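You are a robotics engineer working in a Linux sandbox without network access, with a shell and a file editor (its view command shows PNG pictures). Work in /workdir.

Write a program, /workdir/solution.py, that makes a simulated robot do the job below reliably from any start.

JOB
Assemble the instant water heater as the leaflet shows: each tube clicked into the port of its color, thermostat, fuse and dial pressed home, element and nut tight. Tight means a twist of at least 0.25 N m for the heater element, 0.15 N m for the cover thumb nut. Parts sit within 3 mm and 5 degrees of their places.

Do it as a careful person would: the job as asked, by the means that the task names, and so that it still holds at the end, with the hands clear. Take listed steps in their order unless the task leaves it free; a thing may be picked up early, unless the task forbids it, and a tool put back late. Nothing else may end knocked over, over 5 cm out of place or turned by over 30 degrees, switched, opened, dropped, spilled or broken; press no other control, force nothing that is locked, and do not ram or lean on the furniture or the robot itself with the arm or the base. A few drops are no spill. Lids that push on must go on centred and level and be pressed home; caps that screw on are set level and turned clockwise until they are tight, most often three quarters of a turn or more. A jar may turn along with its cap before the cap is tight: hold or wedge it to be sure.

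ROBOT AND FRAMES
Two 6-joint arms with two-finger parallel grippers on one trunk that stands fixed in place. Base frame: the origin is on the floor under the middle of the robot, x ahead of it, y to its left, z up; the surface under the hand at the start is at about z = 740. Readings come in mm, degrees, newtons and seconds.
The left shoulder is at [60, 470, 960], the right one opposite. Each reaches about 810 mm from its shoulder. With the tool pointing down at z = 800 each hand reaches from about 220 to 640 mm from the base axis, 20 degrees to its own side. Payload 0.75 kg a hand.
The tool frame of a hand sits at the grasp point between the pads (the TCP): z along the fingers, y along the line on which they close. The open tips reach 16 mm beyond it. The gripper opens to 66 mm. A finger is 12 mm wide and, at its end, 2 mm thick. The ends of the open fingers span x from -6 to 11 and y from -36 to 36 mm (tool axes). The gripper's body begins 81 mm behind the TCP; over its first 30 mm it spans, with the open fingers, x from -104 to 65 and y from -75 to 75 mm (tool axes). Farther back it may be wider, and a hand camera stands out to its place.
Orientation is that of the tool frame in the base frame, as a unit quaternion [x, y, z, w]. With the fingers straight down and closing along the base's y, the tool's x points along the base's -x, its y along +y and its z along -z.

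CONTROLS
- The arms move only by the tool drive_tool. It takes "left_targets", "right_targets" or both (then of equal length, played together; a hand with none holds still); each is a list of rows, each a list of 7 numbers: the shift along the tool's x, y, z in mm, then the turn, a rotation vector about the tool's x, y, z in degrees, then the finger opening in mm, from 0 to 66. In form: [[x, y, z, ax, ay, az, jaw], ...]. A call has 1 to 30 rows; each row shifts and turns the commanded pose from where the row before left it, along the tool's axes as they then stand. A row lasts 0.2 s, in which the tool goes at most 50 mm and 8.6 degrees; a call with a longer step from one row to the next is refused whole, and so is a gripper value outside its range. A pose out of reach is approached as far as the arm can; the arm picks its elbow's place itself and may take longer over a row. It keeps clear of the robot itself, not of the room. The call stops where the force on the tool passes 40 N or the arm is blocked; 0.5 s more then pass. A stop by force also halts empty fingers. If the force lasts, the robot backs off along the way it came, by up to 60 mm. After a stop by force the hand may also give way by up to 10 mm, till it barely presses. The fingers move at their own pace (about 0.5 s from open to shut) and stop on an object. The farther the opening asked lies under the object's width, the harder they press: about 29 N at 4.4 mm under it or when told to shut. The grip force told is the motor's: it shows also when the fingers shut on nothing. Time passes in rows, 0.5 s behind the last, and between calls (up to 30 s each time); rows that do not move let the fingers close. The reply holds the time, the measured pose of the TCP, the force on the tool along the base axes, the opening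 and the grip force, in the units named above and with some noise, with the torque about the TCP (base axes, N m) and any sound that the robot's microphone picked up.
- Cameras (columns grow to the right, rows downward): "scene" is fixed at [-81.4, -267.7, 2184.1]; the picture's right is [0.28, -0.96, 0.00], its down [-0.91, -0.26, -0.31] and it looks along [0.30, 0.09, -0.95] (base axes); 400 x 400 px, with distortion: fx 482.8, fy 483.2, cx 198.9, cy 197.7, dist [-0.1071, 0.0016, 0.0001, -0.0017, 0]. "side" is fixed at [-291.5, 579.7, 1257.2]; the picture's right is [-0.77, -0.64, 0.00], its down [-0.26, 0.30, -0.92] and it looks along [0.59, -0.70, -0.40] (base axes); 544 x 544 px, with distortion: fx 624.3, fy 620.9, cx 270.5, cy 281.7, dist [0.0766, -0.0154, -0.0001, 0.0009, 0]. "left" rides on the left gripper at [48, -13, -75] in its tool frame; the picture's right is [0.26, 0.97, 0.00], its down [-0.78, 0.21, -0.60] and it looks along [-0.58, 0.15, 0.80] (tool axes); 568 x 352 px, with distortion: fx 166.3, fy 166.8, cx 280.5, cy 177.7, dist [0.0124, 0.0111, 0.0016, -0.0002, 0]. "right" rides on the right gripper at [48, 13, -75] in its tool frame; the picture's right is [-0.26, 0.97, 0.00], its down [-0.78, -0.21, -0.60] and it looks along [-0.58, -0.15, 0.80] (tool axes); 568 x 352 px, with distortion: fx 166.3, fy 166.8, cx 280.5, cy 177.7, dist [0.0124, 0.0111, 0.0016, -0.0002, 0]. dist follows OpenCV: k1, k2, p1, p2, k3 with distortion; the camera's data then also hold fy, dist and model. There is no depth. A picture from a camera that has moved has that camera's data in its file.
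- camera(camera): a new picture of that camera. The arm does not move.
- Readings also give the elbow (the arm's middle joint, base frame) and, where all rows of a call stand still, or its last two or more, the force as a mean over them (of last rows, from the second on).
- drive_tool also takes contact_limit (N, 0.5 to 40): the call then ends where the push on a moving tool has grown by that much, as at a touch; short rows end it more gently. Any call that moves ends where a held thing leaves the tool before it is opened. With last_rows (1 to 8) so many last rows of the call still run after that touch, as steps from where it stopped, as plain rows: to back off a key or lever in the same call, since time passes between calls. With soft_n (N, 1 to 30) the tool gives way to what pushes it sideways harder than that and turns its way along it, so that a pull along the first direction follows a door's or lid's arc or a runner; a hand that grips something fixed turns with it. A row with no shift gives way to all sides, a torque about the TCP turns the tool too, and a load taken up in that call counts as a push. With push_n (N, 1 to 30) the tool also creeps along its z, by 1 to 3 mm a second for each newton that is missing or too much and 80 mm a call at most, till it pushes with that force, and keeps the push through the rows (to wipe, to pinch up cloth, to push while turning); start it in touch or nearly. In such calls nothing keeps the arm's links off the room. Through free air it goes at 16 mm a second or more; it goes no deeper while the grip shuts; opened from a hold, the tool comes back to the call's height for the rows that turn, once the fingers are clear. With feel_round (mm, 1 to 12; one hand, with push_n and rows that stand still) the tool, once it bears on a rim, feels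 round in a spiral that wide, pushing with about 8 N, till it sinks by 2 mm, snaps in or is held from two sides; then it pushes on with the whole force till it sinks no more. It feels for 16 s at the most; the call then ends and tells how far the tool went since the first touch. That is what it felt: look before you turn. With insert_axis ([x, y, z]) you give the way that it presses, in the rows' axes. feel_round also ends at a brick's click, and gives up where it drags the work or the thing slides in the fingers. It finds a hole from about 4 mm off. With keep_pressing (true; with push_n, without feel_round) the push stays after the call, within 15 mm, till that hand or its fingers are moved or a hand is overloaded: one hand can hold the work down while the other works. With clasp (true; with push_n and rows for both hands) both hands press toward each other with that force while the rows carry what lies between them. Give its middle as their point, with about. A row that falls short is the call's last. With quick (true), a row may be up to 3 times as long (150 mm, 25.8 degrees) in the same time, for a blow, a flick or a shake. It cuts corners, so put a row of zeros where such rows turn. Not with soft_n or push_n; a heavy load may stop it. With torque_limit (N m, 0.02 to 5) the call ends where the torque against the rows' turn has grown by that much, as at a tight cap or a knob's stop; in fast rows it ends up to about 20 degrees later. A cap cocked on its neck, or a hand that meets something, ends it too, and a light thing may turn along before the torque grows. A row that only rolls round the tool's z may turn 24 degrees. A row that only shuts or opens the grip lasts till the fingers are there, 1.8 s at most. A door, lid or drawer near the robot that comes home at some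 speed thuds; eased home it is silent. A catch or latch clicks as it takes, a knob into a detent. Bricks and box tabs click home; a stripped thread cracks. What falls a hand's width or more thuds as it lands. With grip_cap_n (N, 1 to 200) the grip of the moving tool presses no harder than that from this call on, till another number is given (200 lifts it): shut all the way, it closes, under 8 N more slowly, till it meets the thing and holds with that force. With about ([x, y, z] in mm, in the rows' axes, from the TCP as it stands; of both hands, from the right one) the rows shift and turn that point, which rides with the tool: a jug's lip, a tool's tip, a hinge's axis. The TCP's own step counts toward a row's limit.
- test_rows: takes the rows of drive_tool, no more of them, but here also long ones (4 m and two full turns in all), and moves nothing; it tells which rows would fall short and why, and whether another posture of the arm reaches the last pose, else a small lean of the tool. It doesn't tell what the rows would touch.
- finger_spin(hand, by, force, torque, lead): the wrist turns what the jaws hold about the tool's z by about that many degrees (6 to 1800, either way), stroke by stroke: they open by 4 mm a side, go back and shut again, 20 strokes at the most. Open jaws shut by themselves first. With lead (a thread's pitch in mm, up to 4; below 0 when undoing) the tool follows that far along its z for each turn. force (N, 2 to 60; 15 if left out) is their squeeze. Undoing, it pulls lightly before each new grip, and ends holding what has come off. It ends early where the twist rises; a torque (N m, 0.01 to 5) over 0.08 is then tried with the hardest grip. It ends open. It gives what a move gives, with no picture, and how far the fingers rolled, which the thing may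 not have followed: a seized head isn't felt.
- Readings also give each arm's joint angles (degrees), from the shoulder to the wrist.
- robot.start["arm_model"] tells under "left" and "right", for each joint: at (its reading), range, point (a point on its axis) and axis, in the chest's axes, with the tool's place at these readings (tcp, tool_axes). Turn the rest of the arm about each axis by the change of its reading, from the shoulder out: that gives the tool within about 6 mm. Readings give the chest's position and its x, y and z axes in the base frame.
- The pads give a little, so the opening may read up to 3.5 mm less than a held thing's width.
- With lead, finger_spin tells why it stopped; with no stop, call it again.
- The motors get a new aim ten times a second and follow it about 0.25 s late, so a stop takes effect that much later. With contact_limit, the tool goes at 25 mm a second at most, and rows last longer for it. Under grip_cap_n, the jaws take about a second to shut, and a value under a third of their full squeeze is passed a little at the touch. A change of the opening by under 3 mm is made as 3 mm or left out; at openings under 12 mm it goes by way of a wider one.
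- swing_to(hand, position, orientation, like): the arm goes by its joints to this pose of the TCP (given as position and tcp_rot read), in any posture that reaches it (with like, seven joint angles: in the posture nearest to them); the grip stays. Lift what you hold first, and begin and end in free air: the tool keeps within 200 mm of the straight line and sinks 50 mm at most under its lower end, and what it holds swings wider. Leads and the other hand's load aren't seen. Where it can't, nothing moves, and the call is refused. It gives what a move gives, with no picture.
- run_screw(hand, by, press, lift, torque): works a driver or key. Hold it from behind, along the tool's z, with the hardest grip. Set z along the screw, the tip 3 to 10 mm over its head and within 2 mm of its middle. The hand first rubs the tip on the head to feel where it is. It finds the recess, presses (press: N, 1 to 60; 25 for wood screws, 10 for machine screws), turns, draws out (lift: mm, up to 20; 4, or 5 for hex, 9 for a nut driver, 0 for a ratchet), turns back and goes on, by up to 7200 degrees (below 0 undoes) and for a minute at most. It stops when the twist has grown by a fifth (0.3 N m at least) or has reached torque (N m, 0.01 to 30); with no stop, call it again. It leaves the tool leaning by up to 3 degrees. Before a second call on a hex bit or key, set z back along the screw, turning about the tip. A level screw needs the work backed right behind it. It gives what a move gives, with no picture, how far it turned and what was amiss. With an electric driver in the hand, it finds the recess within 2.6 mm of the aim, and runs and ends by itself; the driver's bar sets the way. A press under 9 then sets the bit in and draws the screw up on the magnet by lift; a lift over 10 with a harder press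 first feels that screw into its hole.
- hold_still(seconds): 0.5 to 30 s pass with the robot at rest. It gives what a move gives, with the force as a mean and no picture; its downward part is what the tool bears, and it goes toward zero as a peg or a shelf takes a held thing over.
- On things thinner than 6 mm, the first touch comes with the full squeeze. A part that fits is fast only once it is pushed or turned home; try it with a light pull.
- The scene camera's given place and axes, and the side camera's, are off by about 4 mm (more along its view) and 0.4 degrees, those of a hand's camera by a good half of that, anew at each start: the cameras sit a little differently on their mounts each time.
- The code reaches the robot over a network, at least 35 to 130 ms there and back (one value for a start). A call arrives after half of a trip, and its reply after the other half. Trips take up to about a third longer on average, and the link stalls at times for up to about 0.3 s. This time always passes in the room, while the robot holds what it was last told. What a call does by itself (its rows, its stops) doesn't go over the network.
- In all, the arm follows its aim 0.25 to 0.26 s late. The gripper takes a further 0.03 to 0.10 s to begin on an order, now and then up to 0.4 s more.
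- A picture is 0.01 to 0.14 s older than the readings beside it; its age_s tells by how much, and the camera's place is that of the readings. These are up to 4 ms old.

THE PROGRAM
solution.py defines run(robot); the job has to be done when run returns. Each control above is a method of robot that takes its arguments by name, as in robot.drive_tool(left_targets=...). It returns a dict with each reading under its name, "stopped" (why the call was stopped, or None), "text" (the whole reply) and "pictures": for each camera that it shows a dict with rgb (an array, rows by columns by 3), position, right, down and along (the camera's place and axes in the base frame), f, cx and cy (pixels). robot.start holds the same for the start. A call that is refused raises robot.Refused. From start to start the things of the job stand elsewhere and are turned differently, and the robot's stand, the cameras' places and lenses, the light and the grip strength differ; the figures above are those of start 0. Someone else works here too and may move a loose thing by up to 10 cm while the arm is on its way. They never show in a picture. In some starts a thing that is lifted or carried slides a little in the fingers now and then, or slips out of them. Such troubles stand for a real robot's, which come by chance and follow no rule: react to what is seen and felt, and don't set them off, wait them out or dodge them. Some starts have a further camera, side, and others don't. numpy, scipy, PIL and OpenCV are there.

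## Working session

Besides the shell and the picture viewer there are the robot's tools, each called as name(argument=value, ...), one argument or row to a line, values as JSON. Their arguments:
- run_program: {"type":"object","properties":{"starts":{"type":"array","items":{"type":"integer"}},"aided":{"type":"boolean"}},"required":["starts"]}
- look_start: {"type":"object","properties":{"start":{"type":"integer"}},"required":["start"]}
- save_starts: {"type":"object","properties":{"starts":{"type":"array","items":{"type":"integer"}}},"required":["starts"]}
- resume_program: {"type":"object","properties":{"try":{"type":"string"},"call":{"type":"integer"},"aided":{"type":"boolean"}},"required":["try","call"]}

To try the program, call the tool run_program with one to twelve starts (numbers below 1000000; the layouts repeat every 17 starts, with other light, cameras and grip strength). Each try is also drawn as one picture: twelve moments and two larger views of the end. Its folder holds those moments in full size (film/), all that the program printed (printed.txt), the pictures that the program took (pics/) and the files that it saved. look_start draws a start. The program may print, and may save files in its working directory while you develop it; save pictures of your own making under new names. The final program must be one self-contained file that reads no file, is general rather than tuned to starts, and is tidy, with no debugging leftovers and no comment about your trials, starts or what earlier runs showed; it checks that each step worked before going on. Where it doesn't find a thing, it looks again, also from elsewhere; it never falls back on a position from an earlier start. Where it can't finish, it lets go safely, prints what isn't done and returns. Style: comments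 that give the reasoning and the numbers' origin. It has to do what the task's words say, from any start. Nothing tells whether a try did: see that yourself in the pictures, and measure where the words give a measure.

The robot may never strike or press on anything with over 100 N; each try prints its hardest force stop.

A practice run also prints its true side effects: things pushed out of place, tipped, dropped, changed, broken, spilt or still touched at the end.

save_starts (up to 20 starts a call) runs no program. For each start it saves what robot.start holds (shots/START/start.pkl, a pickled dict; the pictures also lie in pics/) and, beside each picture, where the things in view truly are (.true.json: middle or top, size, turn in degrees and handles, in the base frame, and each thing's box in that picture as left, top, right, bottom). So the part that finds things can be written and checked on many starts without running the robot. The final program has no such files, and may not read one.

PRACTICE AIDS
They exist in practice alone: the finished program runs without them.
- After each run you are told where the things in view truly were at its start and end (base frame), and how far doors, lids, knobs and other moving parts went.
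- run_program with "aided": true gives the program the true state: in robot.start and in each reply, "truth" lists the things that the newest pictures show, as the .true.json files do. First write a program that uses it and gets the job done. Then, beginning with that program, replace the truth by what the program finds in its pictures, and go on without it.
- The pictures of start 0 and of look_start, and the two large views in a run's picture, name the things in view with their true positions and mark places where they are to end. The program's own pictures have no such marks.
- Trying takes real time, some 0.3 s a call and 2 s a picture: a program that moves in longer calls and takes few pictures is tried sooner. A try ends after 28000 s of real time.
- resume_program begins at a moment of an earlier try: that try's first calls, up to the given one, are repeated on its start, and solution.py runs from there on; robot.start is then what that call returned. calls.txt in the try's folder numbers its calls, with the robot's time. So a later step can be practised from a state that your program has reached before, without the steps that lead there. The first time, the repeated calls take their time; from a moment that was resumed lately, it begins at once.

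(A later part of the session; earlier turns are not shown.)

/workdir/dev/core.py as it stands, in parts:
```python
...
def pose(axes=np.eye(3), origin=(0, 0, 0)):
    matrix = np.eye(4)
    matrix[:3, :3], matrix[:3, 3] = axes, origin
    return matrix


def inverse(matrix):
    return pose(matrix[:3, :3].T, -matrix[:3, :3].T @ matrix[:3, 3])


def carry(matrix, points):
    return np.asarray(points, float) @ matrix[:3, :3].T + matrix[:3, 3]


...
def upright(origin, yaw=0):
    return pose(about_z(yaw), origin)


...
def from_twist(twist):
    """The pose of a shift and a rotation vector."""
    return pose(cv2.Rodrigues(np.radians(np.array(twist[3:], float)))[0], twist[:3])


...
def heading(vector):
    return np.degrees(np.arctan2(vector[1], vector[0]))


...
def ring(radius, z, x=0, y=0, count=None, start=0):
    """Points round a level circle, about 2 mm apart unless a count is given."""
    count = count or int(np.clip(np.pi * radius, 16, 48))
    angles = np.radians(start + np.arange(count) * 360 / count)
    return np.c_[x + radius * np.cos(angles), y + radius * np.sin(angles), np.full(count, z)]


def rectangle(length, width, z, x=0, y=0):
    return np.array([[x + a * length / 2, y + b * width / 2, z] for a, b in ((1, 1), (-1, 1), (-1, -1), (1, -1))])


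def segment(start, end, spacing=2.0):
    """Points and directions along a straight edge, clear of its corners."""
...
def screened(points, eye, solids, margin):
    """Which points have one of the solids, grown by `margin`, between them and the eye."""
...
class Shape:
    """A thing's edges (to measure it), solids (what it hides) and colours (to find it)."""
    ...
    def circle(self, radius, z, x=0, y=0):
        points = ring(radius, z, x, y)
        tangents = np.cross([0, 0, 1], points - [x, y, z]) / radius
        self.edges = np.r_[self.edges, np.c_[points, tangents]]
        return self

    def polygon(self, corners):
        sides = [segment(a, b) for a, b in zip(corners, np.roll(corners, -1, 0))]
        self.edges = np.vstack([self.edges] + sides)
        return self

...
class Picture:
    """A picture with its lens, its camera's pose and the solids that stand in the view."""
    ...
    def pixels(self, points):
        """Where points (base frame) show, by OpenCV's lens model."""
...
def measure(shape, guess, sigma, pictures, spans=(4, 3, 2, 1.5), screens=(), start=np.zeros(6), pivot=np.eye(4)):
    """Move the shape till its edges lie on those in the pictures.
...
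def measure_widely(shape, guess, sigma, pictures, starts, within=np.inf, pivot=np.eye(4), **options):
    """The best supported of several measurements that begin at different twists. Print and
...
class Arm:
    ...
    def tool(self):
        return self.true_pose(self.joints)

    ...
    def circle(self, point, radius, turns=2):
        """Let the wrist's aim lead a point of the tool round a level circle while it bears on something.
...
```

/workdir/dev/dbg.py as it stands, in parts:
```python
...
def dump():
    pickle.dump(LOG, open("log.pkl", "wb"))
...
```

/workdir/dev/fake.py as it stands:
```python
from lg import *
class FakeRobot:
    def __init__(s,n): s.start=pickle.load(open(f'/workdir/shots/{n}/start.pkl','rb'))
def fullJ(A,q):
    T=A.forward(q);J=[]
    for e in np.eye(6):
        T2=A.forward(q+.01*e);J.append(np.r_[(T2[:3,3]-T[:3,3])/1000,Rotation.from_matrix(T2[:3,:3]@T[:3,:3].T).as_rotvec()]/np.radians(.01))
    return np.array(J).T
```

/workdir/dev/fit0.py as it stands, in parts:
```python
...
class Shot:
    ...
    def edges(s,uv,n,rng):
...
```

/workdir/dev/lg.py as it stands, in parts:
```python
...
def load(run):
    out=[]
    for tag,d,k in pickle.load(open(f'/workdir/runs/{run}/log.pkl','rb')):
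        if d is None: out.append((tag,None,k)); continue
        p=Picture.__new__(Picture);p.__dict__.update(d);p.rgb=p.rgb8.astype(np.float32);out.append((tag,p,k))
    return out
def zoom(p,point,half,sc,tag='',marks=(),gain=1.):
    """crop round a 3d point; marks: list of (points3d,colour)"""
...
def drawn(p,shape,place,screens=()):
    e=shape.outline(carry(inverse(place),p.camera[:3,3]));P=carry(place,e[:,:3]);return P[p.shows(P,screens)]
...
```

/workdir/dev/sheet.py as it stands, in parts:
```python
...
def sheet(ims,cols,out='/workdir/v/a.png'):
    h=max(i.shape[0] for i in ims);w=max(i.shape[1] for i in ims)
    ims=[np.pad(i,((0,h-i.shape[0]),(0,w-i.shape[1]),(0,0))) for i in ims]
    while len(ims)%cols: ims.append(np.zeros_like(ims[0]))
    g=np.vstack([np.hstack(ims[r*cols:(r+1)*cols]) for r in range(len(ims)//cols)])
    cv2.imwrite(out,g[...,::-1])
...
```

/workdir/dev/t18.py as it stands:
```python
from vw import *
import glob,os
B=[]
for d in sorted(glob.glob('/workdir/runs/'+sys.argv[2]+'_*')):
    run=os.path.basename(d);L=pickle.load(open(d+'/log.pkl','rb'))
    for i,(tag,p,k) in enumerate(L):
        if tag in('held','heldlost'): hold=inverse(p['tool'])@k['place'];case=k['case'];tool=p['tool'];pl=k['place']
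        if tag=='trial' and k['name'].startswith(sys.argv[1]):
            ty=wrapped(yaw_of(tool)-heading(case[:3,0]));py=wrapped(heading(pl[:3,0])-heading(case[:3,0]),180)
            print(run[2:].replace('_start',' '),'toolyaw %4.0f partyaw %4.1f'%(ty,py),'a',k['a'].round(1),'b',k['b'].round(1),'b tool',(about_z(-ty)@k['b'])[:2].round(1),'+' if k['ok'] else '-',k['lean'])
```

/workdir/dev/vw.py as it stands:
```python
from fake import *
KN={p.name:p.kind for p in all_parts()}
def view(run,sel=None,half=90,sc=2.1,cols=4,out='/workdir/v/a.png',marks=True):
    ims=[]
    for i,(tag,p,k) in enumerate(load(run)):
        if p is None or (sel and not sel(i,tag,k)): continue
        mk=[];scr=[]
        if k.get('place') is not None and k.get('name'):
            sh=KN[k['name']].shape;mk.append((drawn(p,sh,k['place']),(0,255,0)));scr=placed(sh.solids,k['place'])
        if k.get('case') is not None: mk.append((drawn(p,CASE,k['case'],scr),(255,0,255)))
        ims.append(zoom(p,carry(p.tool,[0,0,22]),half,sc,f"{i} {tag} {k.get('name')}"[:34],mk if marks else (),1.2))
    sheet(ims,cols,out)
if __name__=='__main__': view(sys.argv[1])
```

```bash
cd /workdir/dev; ls *.py | tr '\n' ' '; echo; python3 t18.py thermo 027; python3 t18.py fuse 027 | grep "^7 3[38]"
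```

```text
an1.py an2.py an3.py ba_case.py bias.py core.py dbg.py e1.py e2.py e3.py e4.py e5.py e6.py ed.py exp.py exp2.py exp3.py fake.py fd.py fd2.py fing.py fit0.py fs.py fs2.py fs3.py fs4.py full.py geo.py gfit.py kin0.py lay.py lg.py lib0.py lint.py lq.py ov.py refit.py sheet.py t1.py t10.py t11.py t12.py t13.py t14.py t15.py t16.py t17.py t18.py t19.py t2.py t3.py t4.py t5.py t6.py t7.py t8.py t9.py t9b.py vw.py 
7 17 toolyaw    1 partyaw -0.5 a [0.4 0.6 8. ] b [2.6 0.3 4.6] b tool [2.6 0.2] - 0
7 17 toolyaw    0 partyaw  0.4 a [1.6 0.4 8. ] b [1.8 0.7 5.2] b tool [1.8 0.7] - 0
7 17 toolyaw    1 partyaw  0.9 a [ 1.7 -0.   7.8] b [ 1.3 -1.   5.5] b tool [ 1.2 -1. ] - 0
7 17 toolyaw    1 partyaw -0.3 a [-1.4  0.2  8.1] b [-0.7  0.1  1.2] b tool [-0.7  0.2] + 0
7 18 toolyaw -179 partyaw  0.1 a [-0.4  0.7  7.6] b [0.9 1.1 4.3] b tool [-0.9 -1.1] - 0
7 18 toolyaw -179 partyaw -0.0 a [0.7 0.5 7.8] b [ 1.1 -1.1  0.8] b tool [-1.   1.1] + 0
7 19 toolyaw    1 partyaw -0.7 a [1.4 0.7 7.9] b [-0.7  0.1  0.8] b tool [-0.7  0.1] + 0
7 20 toolyaw -180 partyaw  0.1 a [-0.2  0.6  6. ] b [-0.  -0.5  4.3] b tool [0.  0.5] - 0
7 20 toolyaw -180 partyaw  0.2 a [-2.3  0.6  8. ] b [-1.9  0.6  4.8] b tool [ 1.9 -0.6] - 0
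7 20 toolyaw -179 partyaw  0.1 a [-2.3  3.2  6. ] b [-2.5  2.6  4.6] b tool [ 2.4 -2.7] - 0
7 20 toolyaw -179 partyaw -0.6 a [ 0.4 -0.4  8.1] b [ 0.9 -0.8  4.7] b tool [-0.9  0.8] - 0
7 20 toolyaw -179 partyaw  0.2 a [-1.  -0.8  7.9] b [-1.  -1.2  4.6] b tool [1.1 1.2] - 0
7 20 toolyaw -179 partyaw -0.0 a [1.1 0.5 5.2] b [1.4 0.4 4.4] b tool [-1.4 -0.4] - 0
7 20 toolyaw -179 partyaw -0.2 a [-1.8  1.   6.6] b [-1.7  0.9  5.2] b tool [ 1.7 -1. ] - 0
7 20 toolyaw -180 partyaw  0.1 a [ 0.2 -0.7  8.3] b [0.3 0.  1. ] b tool [-0.3 -0. ] + 0
7 24 toolyaw   -0 partyaw -0.0 a [0.4 0.5 6.4] b [0.4 0.6 0.6] b tool [0.4 0.6] + 18
7 25 toolyaw -180 partyaw  0.2 a [-0.7 -0.9  7. ] b [-1.5 -0.5  4.4] b tool [1.5 0.5] - 0
7 25 toolyaw  180 partyaw -0.9 a [ 0.4 -0.1  6.9] b [ 0.  -0.3  1. ] b tool [-0.   0.3] + 0
7 29 toolyaw -180 partyaw  0.2 a [-0.7  0.6  7.1] b [-2.   0.9  4.5] b tool [ 2. -1.] - 0
7 29 toolyaw -179 partyaw  0.3 a [-1.  -0.   8.1] b [-0.6  0.8  0.5] b tool [ 0.6 -0.8] + 0
7 30 toolyaw  180 partyaw -0.6 a [-0.1 -0.1  7.4] b [-0.1 -0.2  1.3] b tool [0.1 0.2] + 0
7 31 toolyaw -179 partyaw -0.0 a [-0.4  0.1  7.8] b [-0.2  0.   4.2] b tool [ 0.2 -0. ] - 0
7 31 toolyaw -179 partyaw -0.1 a [-0.   0.3  7.9] b [0.3 0.2 1.1] b tool [-0.3 -0.2] + 0
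7 32 toolyaw -178 partyaw  1.0 a [-0.7 -1.   8.1] b [-1.7 -1.4  6.1] b tool [1.7 1.4] - 0
7 32 toolyaw -179 partyaw -1.4 a [-0.1 -1.   8. ] b [-0.2 -2.   2.8] b tool [0.2 2. ] - 0
7 32 toolyaw -177 partyaw  0.5 a [-1.4 -1.5  7. ] b [-2.  -2.5  6.8] b tool [2.1 2.4] - 0
7 32 toolyaw -178 partyaw -0.3 a [1.  0.3 7.6] b [0.5 0.4 6.1] b tool [-0.5 -0.4] - 0
7 32 toolyaw -178 partyaw  0.9 a [ 0.7 -1.2  6.9] b [-0.1 -3.   6.5] b tool [0.2 3. ] - 0
7 32 toolyaw -177 partyaw  0.4 a [-1.5 -0.3  8.4] b [-0.8 -0.9  5.9] b tool [0.8 0.9] - 0
7 32 toolyaw -178 partyaw -0.9 a [-0.4 -1.2  7.9] b [-0.8 -1.2  6.3] b tool [0.8 1.2] - 0
7 32 toolyaw -180 partyaw -0.7 a [ 0.1 -0.3  8. ] b [-0.3 -0.9  2.1] b tool [0.3 0.9] + 0
7 33 toolyaw -179 partyaw -0.5 a [-0.5  0.5  6. ] b [-1.5  0.8  4.3] b tool [ 1.5 -0.8] - 0
7 33 toolyaw -179 partyaw  0.3 a [-0.   0.8  8.2] b [0.6 0.6 0.8] b tool [-0.6 -0.6] + 0
7 38 toolyaw -180 partyaw -0.3 a [0.3 0.9 6.8] b [0.6 2.1 5.3] b tool [-0.7 -2.1] - 0
7 38 toolyaw -179 partyaw  0.0 a [ 0.1 -1.   5.7] b [-0.2  0.8  5.2] b tool [ 0.2 -0.8] - 0
7 38 toolyaw -179 partyaw  0.3 a [-0.1  0.7  5.8] b [-0.3  2.1  5.4] b tool [ 0.2 -2.1] - 0
7 38 toolyaw -179 partyaw  0.8 a [-1.7 -3.   5.2] b [-0.7 -0.8  1.2] b tool [0.7 0.7] + 0
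7 33 toolyaw  120 partyaw -29.9 a [-0.8  0.9  7.9] b [0.1 0.4 3.9] b tool [ 0.3 -0.3] - 0
7 33 toolyaw  120 partyaw -29.9 a [0.1 0.8 6.1] b [ 0.7 -0.2  4. ] b tool [-0.5 -0.5] - 0
7 33 toolyaw  120 partyaw -29.7 a [0.9 2.6 6.9] b [0.6 0.7 3.7] b tool [ 0.3 -0.8] - 0
7 33 toolyaw  120 partyaw -29.7 a [-1.2 -0.7  6.6] b [ 0.7 -0.9  4.6] b tool [-1.1 -0.2] - 0
7 33 toolyaw  120 partyaw -29.8 a [-2.2  1.4  7.3] b [-2.8  2.   6.3] b tool [3.1 1.5] - 0
7 33 toolyaw  120 partyaw -29.7 a [0.8 0.7 7.1] b [1.2 0.5 3.3] b tool [-0.2 -1.2] - 0
7 33 toolyaw  120 partyaw -29.7 a [-1.1  0.5  7.1] b [0.3 0.3 3.1] b tool [ 0.1 -0.4] - 0
7 33 toolyaw  120 partyaw -75.4 a [-1.4  0.4  6.9] b [ 0.5 -0.  -0.4] b tool [-0.3 -0.4] + 0
7 33 toolyaw  120 partyaw -75.6 a [-0.1  0.9  6.6] b [ 1.8 -0.7 -0.1] b tool [-1.5 -1.2] + 0
7 33 toolyaw  120 partyaw -75.1 a [0.1 1.7 6.2] b [ 1.5  0.7 -1.4] b tool [-0.2 -1.6] + 0
7 33 toolyaw  120 partyaw 60.7 a [-0.3  0.1  5.6] b [-0.2  0.5 -0.6] b tool [ 0.5 -0.1] + 0
7 33 toolyaw  120 partyaw 60.9 a [-0.4 -0.   6.9] b [ 0.5  0.1 -0.7] b tool [-0.1 -0.5] + 0
7 33 toolyaw  120 partyaw 60.6 a [-0.   1.9  6.4] b [ 0.6  0.9 -1. ] b tool [ 0.5 -1. ] + 0
7 38 toolyaw  120 partyaw -30.2 a [-0.2  0.2  6.4] b [ 0.8 -2.8 -0.5] b tool [-2.8  0.8] + 0
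7 38 toolyaw  120 partyaw -30.4 a [0.1 0.7 6.2] b [ 1.5 -0.5 -1. ] b tool [-1.2 -1. ] + 0
7 38 toolyaw  120 partyaw -30.1 a [0.7 1.6 6.7] b [ 3.3  0.7 -0.9] b tool [-1.1 -3.2] + 0
7 38 toolyaw  120 partyaw -60.0 a [-0.4  0.8  7.7] b [ 0.  -0.1  0.7] b tool [-0.1  0. ] + 0
```

```bash
cd /workdir/dev; python3 - <<'E'
from vw import *
ims=[]
for run in ('027_start20','027_start32','027_start17'):
    L=load(run);sel=[];last=None
    for i,(tag,p,k) in enumerate(L):
        if tag in('held','heldlost') and k['name']=='thermostat': last=i
        if tag=='trial' and k['name']=='thermostat': sel.append((last,k['ok']))
    for i,ok in sel[:3]+sel[-1:]:
        tag,p,k=L[i];seat=k['case']@upright((*BRACKET,0))
        ims.append(zoom(p,carry(seat,(0,0,12)),55,3.5,f"{run[9:]} {i} {ok}",[(drawn(p,THERMOSTAT.shape,k['place']),(0,255,0)),(carry(seat,Shape().polygon(rectangle(29,21.5,3.5)).edges[:,:3]),(255,0,255))],1.5))
    del L
sheet(ims,4,'/workdir/v/a.png')
E
```

```text
(no output)
```

View /workdir/v/a.png

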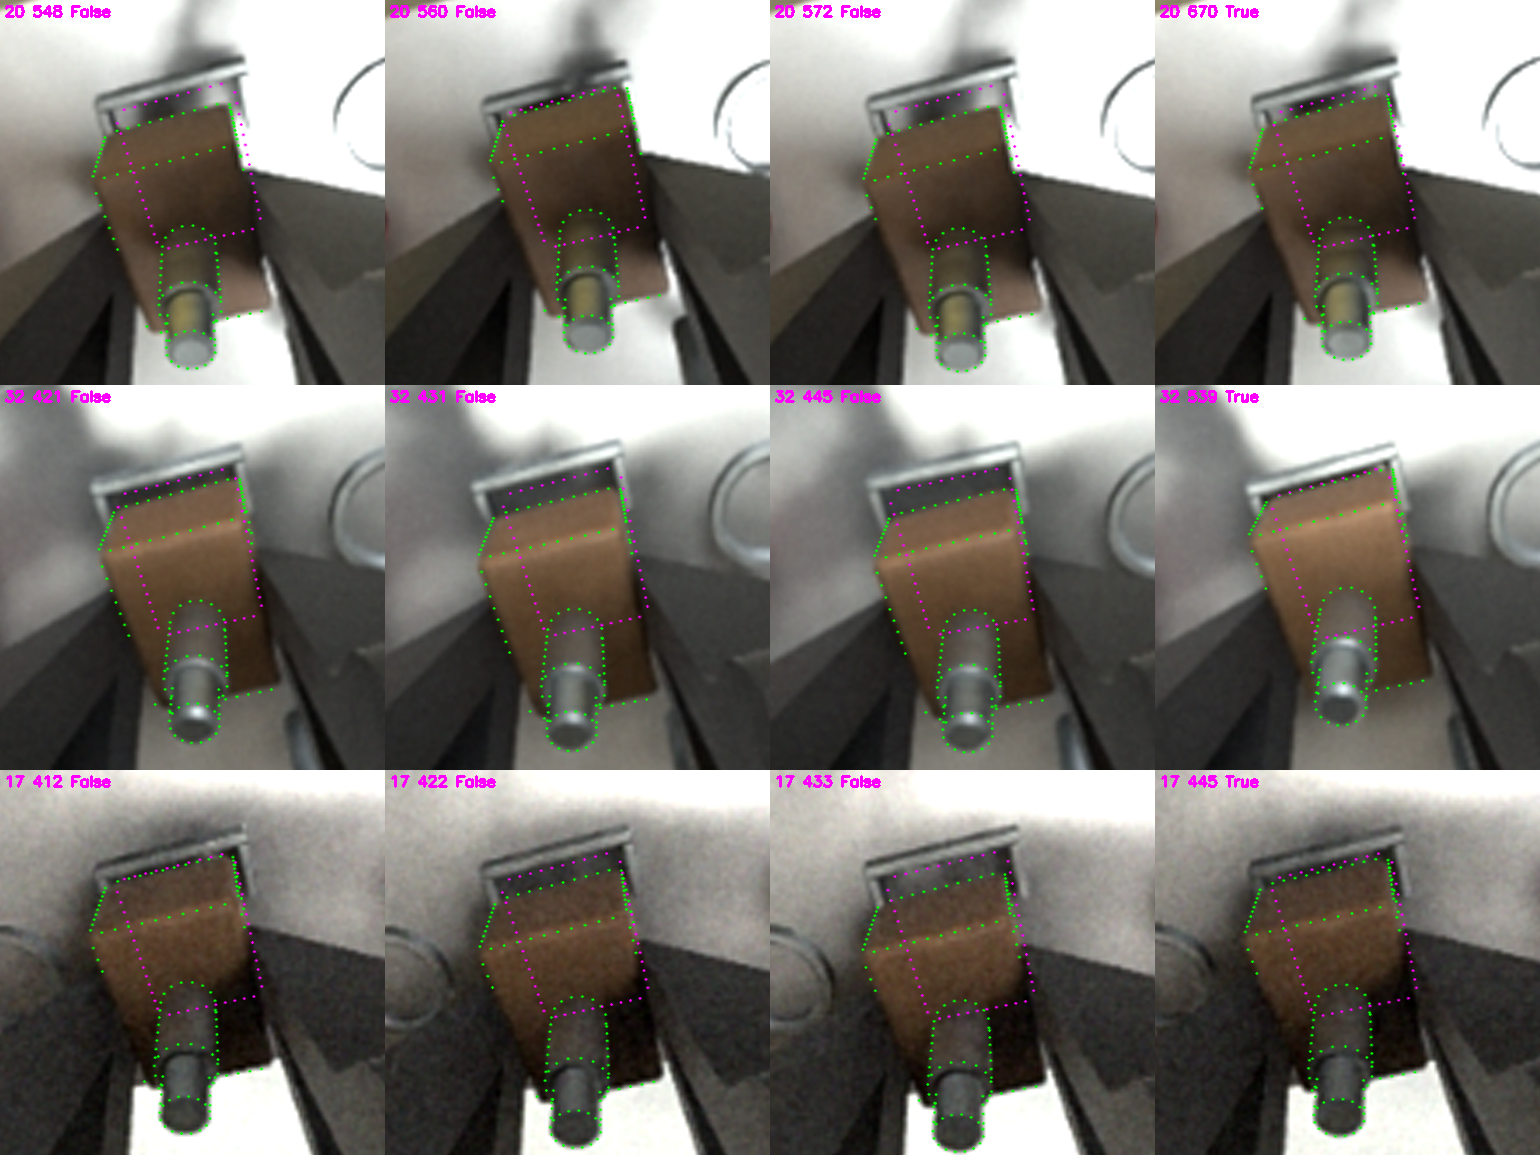

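```bash
cd /workdir/dev; rm -f ../v/standing.pkl; cat fake.py | head -40; cat > mkds.py <<'E'
from vw import *
import glob,os
DS=[]
for d in sorted(glob.glob('/workdir/runs/02[67]_*')):
    run=os.path.basename(d);L=pickle.load(open(d+'/log.pkl','rb'));prev=None
    for i,(tag,p,k) in enumerate(L):
        if tag=='standing' and 'tube' in k['name']: st=k['place'];prev=None
        if tag=='grip' and k['open']<15 and prev is None and 'st' in globals(): prev=inverse(k['tool'])@st
        if tag in('held','heldlost') and 'tube' in k['name']:
            hold=inverse(p['tool'])@k['place']
            DS.append((run,i,k['name'],p,prev,hold));prev=hold
pickle.dump(DS,open('/workdir/v/tubes.pkl','wb'));print(len(DS))
E
python3 mkds.py
```

```text
from lg import *
class FakeRobot:
    def __init__(s,n): s.start=pickle.load(open(f'/workdir/shots/{n}/start.pkl','rb'))
def fullJ(A,q):
    T=A.forward(q);J=[]
    for e in np.eye(6):
        T2=A.forward(q+.01*e);J.append(np.r_[(T2[:3,3]-T[:3,3])/1000,Rotation.from_matrix(T2[:3,:3]@T[:3,:3].T).as_rotvec()]/np.radians(.01))
    return np.array(J).T
196
```

```bash
cd /workdir/dev; cat > t20.py <<'E'
from vw import *
import copy
DS=pickle.load(open('/workdir/v/tubes.pkl','rb'))
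def pic(d):
    p=Picture.__new__(Picture);p.__dict__.update(d);p.rgb=p.rgb8.astype(np.float32);return p
S=copy.deepcopy(TUBE.shape)
for r in (4.05,4.05,4.05): S.circle(r,0)
def fit(shape,p,prev):
    guess,pivot=p.tool@prev,inverse(prev)@pose(origin=PINCH)
    usual,mishap=IN_HAND[True]
    m=measure(shape,guess,usual,[p],spans=(3,2,1.5),pivot=pivot)
    starts=[share*step for step in np.diag(mishap)[[0,2,4,5]] for share in (0.5,-0.5,1,-1)]
    o=measure_widely(shape,guess,mishap,[p],starts,8,pivot,spans=(5,3,2,1.5))
    return m,o
ims=[];R=[]
for run,i,name,d,prev,hold in DS:
    p=pic(d);m,o=fit(S,p,prev)
    f=lambda x:(inverse(p.tool)@x.place)[:3,3]-hold[:3,3]
    R.append((m.support,o.support,np.linalg.norm(f(m)),np.linalg.norm(f(o))))
    if m.support<0.7 or R[-1][2]>1.5 or (o.support>m.support+0.05 and R[-1][3]>1.5):
        print(run,i,name[:3],'%.2f %.2f'%R[-1][:2],f(m).round(1),f(o).round(1))
        ims.append(zoom(p,carry(p.tool@hold,[0,0,30]),55,2.7,f'{run[2:3]} {run[9:]} {i}',[(drawn(p,S,m.place),(0,255,0)),(drawn(p,S,o.place),(255,0,255))],1.2))
R=np.array(R);print(np.percentile(R,[5,25,50,75,95],axis=0))
sheet(ims[:25],5,'/workdir/v/a.png')
E
python3 t20.py
```

```text
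026_start10 1013 blu 0.73 0.74 [ 2.5  0.6 -0.2] [ 2.6  0.7 -0.5]
026_start10 1017 blu 0.65 0.72 [ 0.1  0.1 -0. ] [ 0.5 -0.  -0.1]
026_start10 1043 whi 0.59 0.74 [0.2 0.3 0.1] [-7.5 -1.2  2.1]
026_start14 1322 whi 0.65 0.67 [ 0.  -0.  -0.3] [-0.4 -0.4  0.8]
026_start14 1367 red 0.62 0.74 [5.4 2.3 0.6] [4.7 1.7 1.2]
026_start14 1378 red 0.75 0.82 [0.3 0.1 0.1] [4.1 1.6 0.1]
026_start14 1381 red 0.76 0.86 [ 2.9  1.2 -0.3] [ 3.3  1.4 -0.3]
026_start14 1396 red 0.71 0.87 [-0.1 -0.  -0.1] [5.1 1.1 0.6]
026_start14 1401 red 0.76 0.84 [ 1.1  0.4 -0. ] [ 3.7  1.1 -0.1]
026_start9 1081 blu 0.90 0.91 [1.7 0.3 0.1] [1.7 0.3 0.3]
027_start19 1052 whi 0.62 0.80 [ 0.1 -0.4  0.1] [-2.5 -0.7  0.7]
027_start19 1054 whi 0.72 0.73 [ 3.5  1.7 -1.1] [ 3.5  1.7 -1.2]
027_start24 1272 red 0.57 0.85 [ 3.   0.2 -2.1] [ 0.  0. -0.]
027_start24 1373 red 0.74 0.89 [ 0.1  0.2 -4.1] [0. 0. 0.]
027_start24 1430 red 0.70 0.85 [ 0.   0.2 -1.2] [-0.   0.1  0.2]
027_start29 1041 whi 0.69 0.71 [ 4.3  1.6 -0.9] [ 4.1  1.4 -0.3]
027_start29 1043 whi 0.86 0.87 [ 7.1  2.4 -0.3] [ 7.3  2.4 -0.6]
027_start29 1061 whi 0.70 0.92 [-3.6 -0.6  0.1] [ 1.4  0.1 -0.8]
027_start30 998 whi 0.68 0.73 [ 0.  -0.2  0.1] [ 1.8 -1.2  0. ]
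027_start31 1049 whi 0.75 0.84 [-0.4 -0.3  0.7] [-4.2 -1.9  2.4]
027_start38 1124 whi 0.62 0.70 [ 5.6  2.1 -3.2] [-3.6 -0.5 -1.2]
027_start38 1126 whi 0.77 0.83 [ 0.1 -0.   0. ] [ 4.9  1.3 -2.4]
027_start38 1130 whi 0.69 0.75 [ 0.6  0.1 -0.2] [-2.8 -0.7  0.6]
027_start38 1143 whi 0.64 0.74 [-3.4 -0.8  0.1] [ 6.5  1.7 -3.4]
027_start38 1147 whi 0.70 0.85 [-0.3 -0.2  0.1] [ 5.1  1.3 -2.8]
027_start38 1160 whi 0.75 0.82 [-0.1 -0.1  0.1] [ 6.5  1.6 -0.5]
027_start38 1165 whi 0.70 0.90 [ 0.2  0.  -0. ] [ 5.5  1.5 -3.1]
[[0.69 0.74 0.03 0.06]
 [0.81 0.85 0.08 0.12]
 [0.87 0.88 0.13 0.24]
 [0.92 0.92 0.25 0.45]
 [0.95 0.95 2.74 4.6 ]]
```

View /workdir/v/a.png

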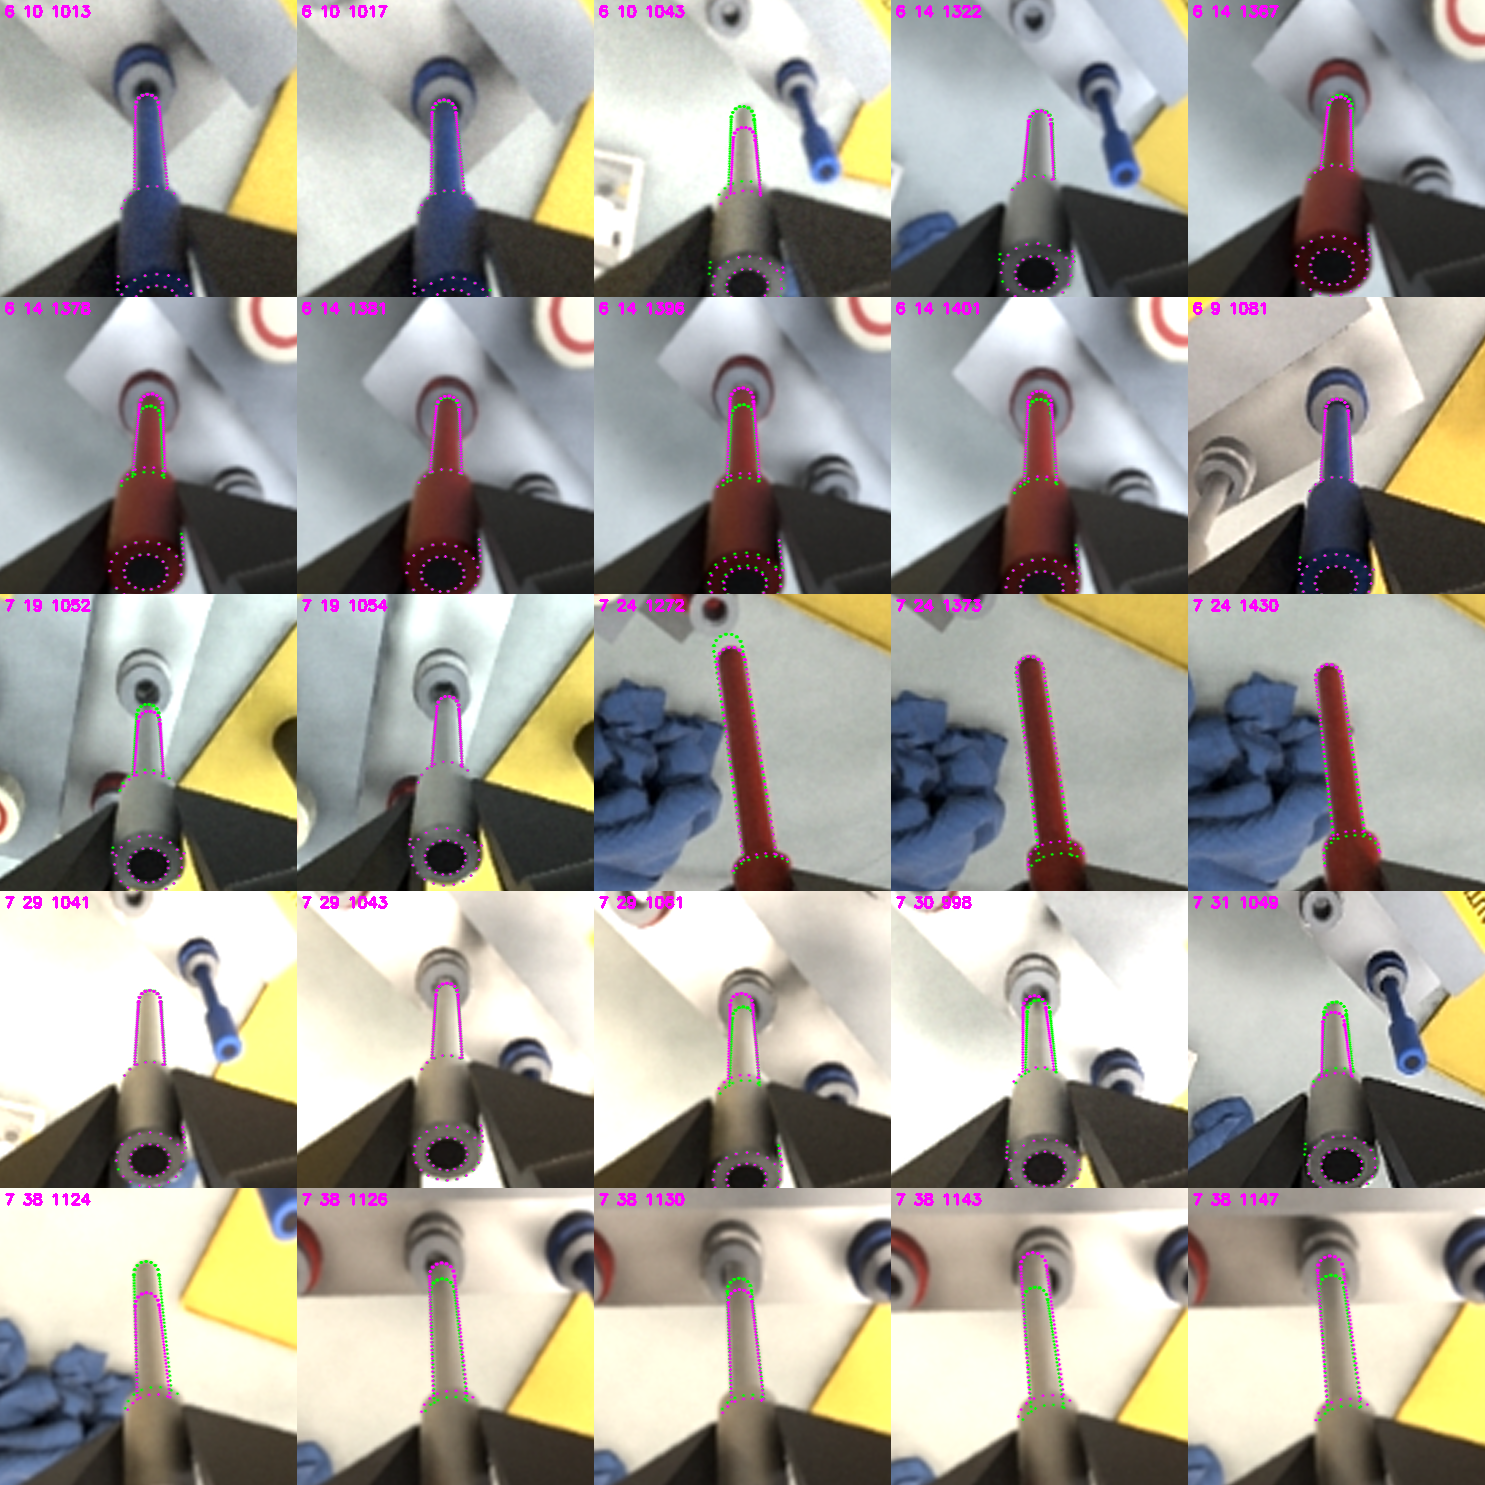

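```bash
cd /workdir/dev; cat > t21.py <<'E'
from vw import *
import copy
DS=pickle.load(open('/workdir/v/tubes.pkl','rb'))
def pic(d):
    p=Picture.__new__(Picture);p.__dict__.update(d);p.rgb=p.rgb8.astype(np.float32);return p
strips=[]
for run,i,name,d,prev,hold in DS:
    if name[:3]!=sys.argv[1]: continue
    p=pic(d);place=p.tool@hold
    a,b=p.pixels(carry(place,[(0,0,60),(0,0,0)]));u=(b-a)/np.linalg.norm(b-a);n=u[::-1]*[-1,1]
    T,W=np.meshgrid(np.arange(-22,22,.25),np.arange(-8,8,.25),indexing='ij')
    g=(b+T[...,None]*u+W[...,None]*n).astype(np.float32)
    im=np.clip(cv2.remap(p.rgb,g,None,cv2.INTER_CUBIC,borderMode=cv2.BORDER_REPLICATE),0,255)
    prof=np.stack([im[:,32+k-3:32+k+4].mean(1) for k in (-8,0,8)],1)
    st=np.linalg.norm(prof[4:]-prof[:-4],axis=2).mean(1)
    im=np.hstack([im,np.zeros((176,28,3))]).astype('uint8').copy()
    for y,s in enumerate(st): im[y+2,64:64+int(min(s,27))]=(255,255,0) if s>8 else (0,160,255)
    cv2.putText(im,run[9:]+'/'+str(i%1000),(0,10),0,.35,(255,0,255),1)
    strips.append(im)
print(len(strips))
sheet(strips,17,'/workdir/v/a.png')
E
python3 t21.py whi
```

```text
64
```

View /workdir/v/a.png

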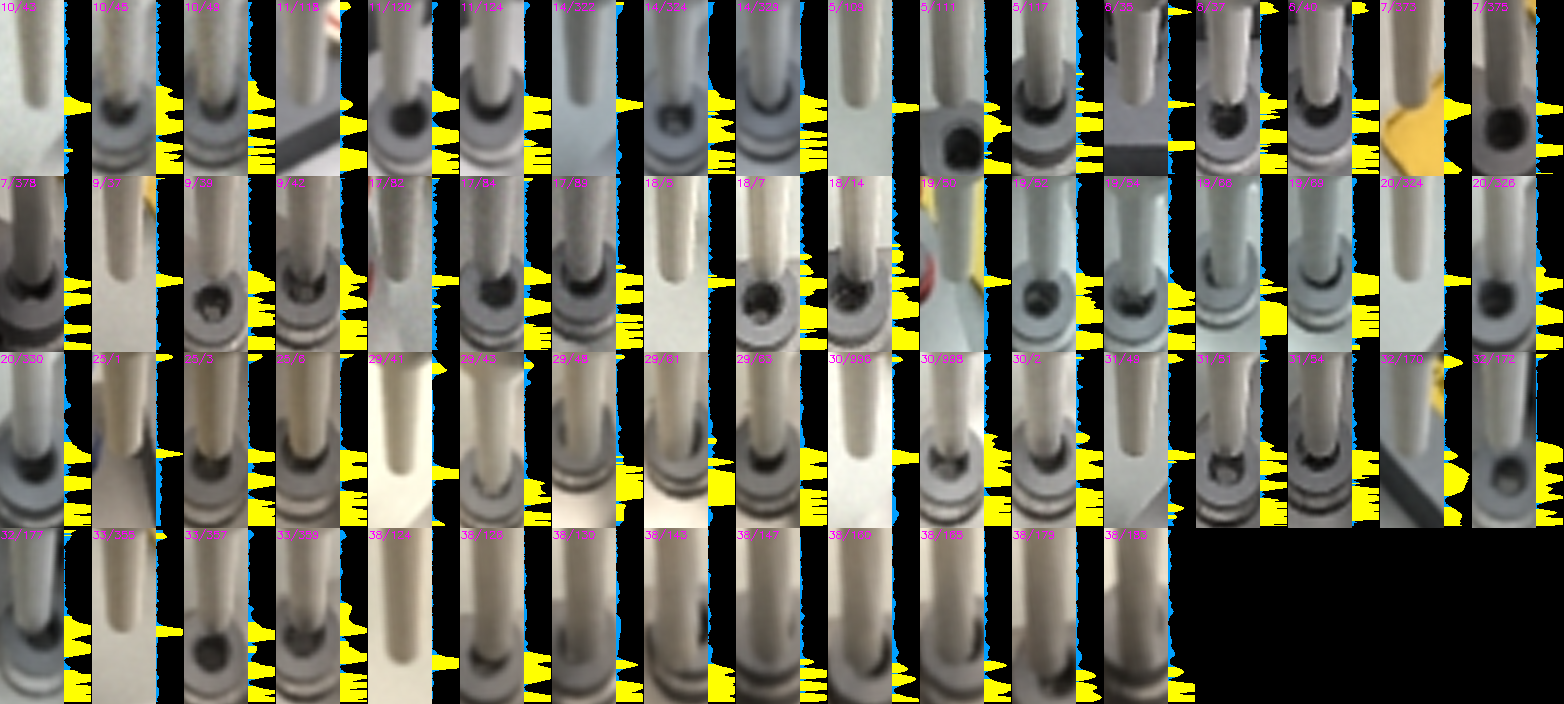

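```bash
cd /workdir/dev; cat > t22.py <<'E'
from vw import *
import copy,core
DS=pickle.load(open('/workdir/v/tubes.pkl','rb'))
def pic(d):
    p=Picture.__new__(Picture);p.__dict__.update(d);p.rgb=p.rgb8.astype(np.float32);return p
class Sh(Shape):
    def outline(self, eye):
        edges = [self.edges]
        for radius, foot, top, x, y in self.drums:
            towards = eye[:2] - [x, y]
            if np.hypot(*towards) > 2 * radius and top - foot > 4:
                spread = np.degrees(np.arccos(radius / np.hypot(*towards)))
                for side in (-spread, spread):
                    low = ring(radius, foot, x, y, 1, heading(towards) + side)[0]
                    edges.append(segment(low, low + [0, 0, top - foot],max(2,(top-foot)/self.n)))
        pts=ring(self.r,0,count=self.c,start=heading(eye[:2]))
        pts=pts[pts[:,:2]@eye[:2]/np.hypot(*eye[:2])>self.r*self.cs]
        edges.append(np.c_[pts,np.cross([0,0,1],pts)/self.r])
        edges = np.vstack(edges)
        return edges[~screened(edges[:, :3], eye, self.solids, -0.15)]
def walk(p,place):
    a,b=p.pixels(carry(place,[(0,0,60),(0,0,0)]));u=(b-a)/np.linalg.norm(b-a);n=u[::-1]*[-1,1]
    tip=((p.pixels(carry(place,ring(4.05,0)))-b)@u).max()
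    ts=np.arange(-12,12,.25)
    T,W=np.meshgrid(tip+ts,np.arange(-1.5,1.6,.5),indexing='ij')
    g=(b+T[...,None]*u+W[...,None]*n).astype(np.float32)
    prof=cv2.remap(p.rgb,g,None,cv2.INTER_CUBIC,borderMode=cv2.BORDER_REPLICATE).mean(1)
    st=np.linalg.norm(prof[4:]-prof[:-4],axis=1)
    k=[j for j in range(1,len(st)-1) if st[j]>9 and st[j]>=st[j-1] and st[j]>st[j+1]]
    return (ts[k[0]+2],st[k[0]],b+(tip+ts[k[0]+2])*u,u) if k else None
def tipoff(p,place,w):
    return ((p.pixels(carry(place,ring(4.05,0)))-w[2])@w[3]).max()
first=[];seen=set()
for e in DS:
    if (e[0],e[2]) not in seen: seen.add((e[0],e[2]));first.append(e)
P=[pic(e[3]) for e in first];W=[walk(p,p.tool@e[5]) for p,e in zip(P,first)]
if __name__=='__main__':
  print([(e[0][9:],e[2][0],w and (w[0],round(w[1]))) for e,w in zip(first,W) if not w or abs(w[0])>1 or w[1]<14])
  print('grip pose tip error px',np.sort([round(tipoff(p,p.tool@e[4],w),1) for e,p,w in zip(first,P,W) if w]))
  for n,c,cs,r in ((35,8,2,4.05),(8,64,.5,4.05),(8,96,.7,4.05),(4,64,.5,4.05)):
    S=copy.deepcopy(TUBE.shape);S.__class__=Sh;S.n,S.c,S.cs,S.r=n,c,cs,r
    bad=[];sup=[]
    for e,p,w in zip(first,P,W):
        if not w: continue
        prev=e[4];pivot=inverse(prev)@pose(origin=PINCH)
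        for sw in (0,-5,5):
            guess=p.tool@prev@pivot@from_twist((0,0,0,0,sw,0))@inverse(pivot)
            o=measure_widely(S,guess,(2,0.5,3,1,6,1.5),[p],[(0,0,0,0,s,0) for s in (0,-2.5,2.5,-5,5,-7.5,7.5)],30,pivot,spans=(3,2,1.5))
            d=tipoff(p,o.place,w);sup.append(o.support)
            if abs(d)>1.2: bad.append((e[0][9:],e[2][0],sw,round(d,1),round(o.support,2)))
    print(n,c,cs,len(sup),np.percentile(sup,[0,10,50]).round(2),bad)
E
time python3 t22.py 2>&1 | sed 's/np.float[0-9]*//g'
```

```text
[('11', 'w', ((0.5), 9)), ('5', 'r', ((-2.0), 12)), ('6', 'w', ((-0.25), 12)), ('7', 'r', ((-2.0), 12)), ('7', 'b', ((-1.75), 25)), ('9', 'r', ((-1.5), 13)), ('18', 'b', ((-1.25), 37)), ('18', 'w', ((-1.75), 13)), ('18', 'r', ((-2.0), 17)), ('19', 'r', ((-2.0), 12)), ('19', 'b', ((-2.25), 10)), ('24', 'r', ((-2.0), 12)), ('25', 'r', ((1.25), 18)), ('29', 'b', ((-2.25), 10)), ('29', 'w', ((4.5), 105)), ('30', 'b', ((-2.25), 18)), ('31', 'b', ((-1.75), 20)), ('31', 'w', ((-1.5), 15)), ('31', 'r', ((-1.5), 24)), ('32', 'w', ((0.0), 10)), ('38', 'w', ((7.25), 77))]
grip pose tip error px [-1.  -0.8 -0.6 -0.6 -0.6 -0.4 -0.4 -0.4 -0.3 -0.2 -0.2 -0.1  0.   0.   0.   0.   0.   0.1  0.1  0.1  0.2  0.2  0.2  0.3  0.4  0.5  0.6  0.6  0.6  0.6  0.6  0.7  0.7  0.8  0.8  0.8  0.9  1.   1.2
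  1.3  1.4  1.4  1.4  1.4  1.7  1.9  2.   2.1  2.2  2.2  2.4  2.8  3.1  3.2]
35 8 2 162 [0.62 0.76 0.9 ] [('10', 'w', 0, (-12.8), (0.7)), ('10', 'w', -5, (-13.1), (0.72)), ('11', 'w', 5, (-1.5), (0.81)), ('5', 'r', 0, (2.0), (0.9)), ('5', 'r', -5, (2.0), (0.9)), ('5', 'r', 5, (2.0), (0.9)), ('7', 'r', 0, (2.0), (0.91)), ('7', 'r', -5, (2.0), (0.91)), ('7', 'r', 5, (2.0), (0.91)), ('7', 'w', 0, (-5.5), (0.75)), ('7', 'w', -5, (-11.3), (0.76)), ('7', 'b', 0, (1.8), (0.97)), ('7', 'b', -5, (1.8), (0.97)), ('7', 'b', 5, (1.8), (0.97)), ('9', 'r', 0, (1.5), (0.91)), ('9', 'r', -5, (1.5), (0.91)), ('9', 'r', 5, (1.5), (0.91)), ('18', 'b', 0, (1.3), (0.95)), ('18', 'b', -5, (1.2), (0.95)), ('18', 'b', 5, (1.3), (0.95)), ('18', 'w', 0, (1.8), (0.97)), ('18', 'w', -5, (1.8), (0.97)), ('18', 'w', 5, (1.8), (0.97)), ('18', 'r', 0, (2.0), (0.92)), ('18', 'r', -5, (2.0), (0.92)), ('18', 'r', 5, (2.0), (0.93)), ('19', 'r', 0, (2.0), (0.94)), ('19', 'r', -5, (2.0), (0.94)), ('19', 'r', 5, (2.0), (0.94)), ('19', 'b', 0, (2.2), (0.88)), ('19', 'b', -5, (2.3), (0.87)), ('19', 'b', 5, (1.8), (0.88)), ('24', 'r', 0, (2.0), (0.87)), ('24', 'r', -5, (2.0), (0.86)), ('24', 'r', 5, (2.0), (0.86)), ('29', 'b', 0, (2.3), (0.93)), ('29', 'b', -5, (2.2), (0.93)), ('29', 'b', 5, (2.3), (0.93)), ('29', 'w', 0, (-4.9), (0.82)), ('29', 'w', -5, (-5.5), (0.83)), ('29', 'w', 5, (-4.0), (0.77)), ('30', 'b', 0, (2.2), (0.89)), ('30', 'b', -5, (2.2), (0.89)), ('30', 'b', 5, (2.3), (0.89)), ('31', 'b', 0, (1.7), (0.96)), ('31', 'b', -5, (1.7), (0.96)), ('31', 'b', 5, (1.8), (0.96)), ('31', 'w', 0, (1.5), (0.92)), ('31', 'w', -5, (1.5), (0.92)), ('31', 'w', 5, (1.5), (0.91)), ('31', 'r', 0, (1.5), (0.92)), ('31', 'r', -5, (1.5), (0.92)), ('31', 'r', 5, (1.5), (0.92)), ('38', 'w', 0, (-10.0), (0.75)), ('38', 'w',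 -5, (-11.1), (0.75))]
8 64 0.5 162 [0.77 0.8  0.88] [('5', 'r', 0, (2.0), (0.91)), ('5', 'r', -5, (2.0), (0.9)), ('5', 'r', 5, (2.0), (0.91)), ('7', 'r', 0, (2.1), (0.89)), ('7', 'r', -5, (2.1), (0.89)), ('7', 'r', 5, (2.1), (0.89)), ('7', 'b', 0, (1.9), (0.98)), ('7', 'b', -5, (1.9), (0.98)), ('7', 'b', 5, (1.9), (0.98)), ('9', 'r', 0, (1.6), (0.92)), ('9', 'r', -5, (1.6), (0.92)), ('9', 'r', 5, (1.6), (0.92)), ('18', 'b', 0, (1.3), (0.93)), ('18', 'b', -5, (1.3), (0.94)), ('18', 'b', 5, (1.4), (0.93)), ('18', 'w', 0, (1.7), (0.96)), ('18', 'w', -5, (1.7), (0.96)), ('18', 'w', 5, (1.7), (0.96)), ('18', 'r', 0, (2.1), (0.92)), ('18', 'r', -5, (2.1), (0.92)), ('18', 'r', 5, (2.1), (0.92)), ('19', 'r', 0, (2.0), (0.95)), ('19', 'r', -5, (2.0), (0.95)), ('19', 'r', 5, (2.0), (0.95)), ('19', 'b', 0, (2.4), (0.88)), ('19', 'b', -5, (2.4), (0.89)), ('19', 'b', 5, (2.4), (0.88)), ('24', 'r', 0, (2.0), (0.86)), ('24', 'r', -5, (2.0), (0.86)), ('24', 'r', 5, (2.0), (0.88)), ('29', 'b', 0, (2.4), (0.9)), ('29', 'b', -5, (2.4), (0.91)), ('29', 'b', 5, (2.4), (0.9)), ('30', 'b', 0, (2.3), (0.91)), ('30', 'b', -5, (2.3), (0.92)), ('30', 'b', 5, (2.4), (0.91)), ('31', 'b', 0, (1.8), (0.94)), ('31', 'b', -5, (1.8), (0.94)), ('31', 'b', 5, (1.8), (0.94)), ('31', 'w', 0, (1.2), (0.87)), ('31', 'w', -5, (1.2), (0.87)), ('31', 'w', 5, (1.2), (0.87)), ('31', 'r', 0, (1.6), (0.93)), ('31', 'r', -5, (1.6), (0.93)), ('31', 'r', 5, (1.6), (0.93))]
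8 96 0.7 162 [0.76 0.81 0.89] [('5', 'r', 0, (2.0), (0.92)), ('5', 'r', -5, (2.0), (0.92)), ('5', 'r', 5, (2.0), (0.91)), ('7', 'r', 0, (2.1), (0.89)), ('7', 'r', -5, (2.1), (0.89)), ('7', 'r', 5, (2.1), (0.89)), ('7', 'b', 0, (1.9), (0.98)), ('7', 'b', -5, (1.9), (0.98)), ('7', 'b', 5, (1.9), (0.98)), ('9', 'r', 0, (1.6), (0.93)), ('9', 'r', -5, (1.6), (0.94)), ('9', 'r', 5, (1.6), (0.93)), ('18', 'b', 0, (1.4), (0.94)), ('18', 'b', -5, (1.4), (0.95)), ('18', 'b', 5, (1.4), (0.94)), ('18', 'w', 0, (1.7), (0.97)), ('18', 'w', -5, (1.7), (0.97)), ('18', 'w', 5, (1.7), (0.97)), ('18', 'r', 0, (2.1), (0.92)), ('18', 'r', -5, (2.1), (0.92)), ('18', 'r', 5, (2.1), (0.92)), ('19', 'r', 0, (2.0), (0.96)), ('19', 'r', -5, (2.0), (0.96)), ('19', 'r', 5, (2.0), (0.96)), ('19', 'b', 0, (2.4), (0.88)), ('19', 'b', -5, (2.4), (0.88)), ('19', 'b', 5, (2.4), (0.88)), ('24', 'r', 0, (2.0), (0.86)), ('24', 'r', -5, (2.1), (0.86)), ('24', 'r', 5, (2.0), (0.86)), ('29', 'b', 0, (2.4), (0.9)), ('29', 'b', -5, (2.4), (0.9)), ('29', 'b', 5, (2.4), (0.89)), ('30', 'b', 0, (2.4), (0.93)), ('30', 'b', -5, (2.4), (0.93)), ('30', 'b', 5, (2.4), (0.91)), ('31', 'b', 0, (1.8), (0.95)), ('31', 'b', -5, (1.8), (0.95)), ('31', 'b', 5, (1.8), (0.95)), ('31', 'w', 0, (1.2), (0.9)), ('31', 'w', -5, (1.2), (0.9)), ('31', 'w', 5, (1.2), (0.9)), ('31', 'r', 0, (1.6), (0.93)), ('31', 'r', -5, (1.6), (0.93)), ('31', 'r', 5, (1.6), (0.93))]
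4 64 0.5 162 [0.75 0.81 0.88] [('5', 'r', 0, (2.0), (0.93)), ('5', 'r', -5, (2.0), (0.93)), ('5', 'r', 5, (2.0), (0.93)), ('7', 'r', 0, (2.1), (0.88)), ('7', 'r', -5, (2.0), (0.88)), ('7', 'r', 5, (2.1), (0.88)), ('7', 'b', 0, (1.9), (0.96)), ('7', 'b', -5, (1.9), (0.98)), ('7', 'b', 5, (1.9), (0.96)), ('9', 'r', 0, (1.6), (0.92)), ('9', 'r', -5, (1.6), (0.92)), ('9', 'r', 5, (1.6), (0.92)), ('18', 'b', 0, (1.3), (0.91)), ('18', 'b', -5, (1.4), (0.93)), ('18', 'b', 5, (1.4), (0.92)), ('18', 'w', 0, (1.7), (0.95)), ('18', 'w', -5, (1.7), (0.95)), ('18', 'w', 5, (1.7), (0.95)), ('18', 'r', 0, (2.1), (0.92)), ('18', 'r', -5, (2.1), (0.92)), ('18', 'r', 5, (2.1), (0.92)), ('19', 'r', 0, (2.0), (0.94)), ('19', 'r', -5, (2.0), (0.94)), ('19', 'r', 5, (2.0), (0.92)), ('19', 'b', 0, (2.4), (0.86)), ('19', 'b', -5, (2.4), (0.86)), ('19', 'b', 5, (2.4), (0.86)), ('24', 'r', 0, (2.1), (0.86)), ('24', 'r', -5, (2.0), (0.86)), ('24', 'r', 5, (2.1), (0.86)), ('29', 'b', 0, (2.4), (0.91)), ('29', 'b', -5, (2.4), (0.91)), ('29', 'b', 5, (2.4), (0.91)), ('30', 'b', 0, (2.4), (0.93)), ('30', 'b', -5, (2.3), (0.93)), ('30', 'b', 5, (2.4), (0.93)), ('31', 'b', 0, (1.8), (0.94)), ('31', 'b', -5, (1.8), (0.94)), ('31', 'b', 5, (1.8), (0.94)), ('31', 'w', 0, (1.2), (0.88)), ('31', 'w', 5, (1.2), (0.88)), ('31', 'r', 0, (1.6), (0.93)), ('31', 'r', -5, (1.6), (0.93)), ('31', 'r', 5, (1.6), (0.93))]
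real	0m28.619s
user	0m27.487s
sys	0m0.331s
```

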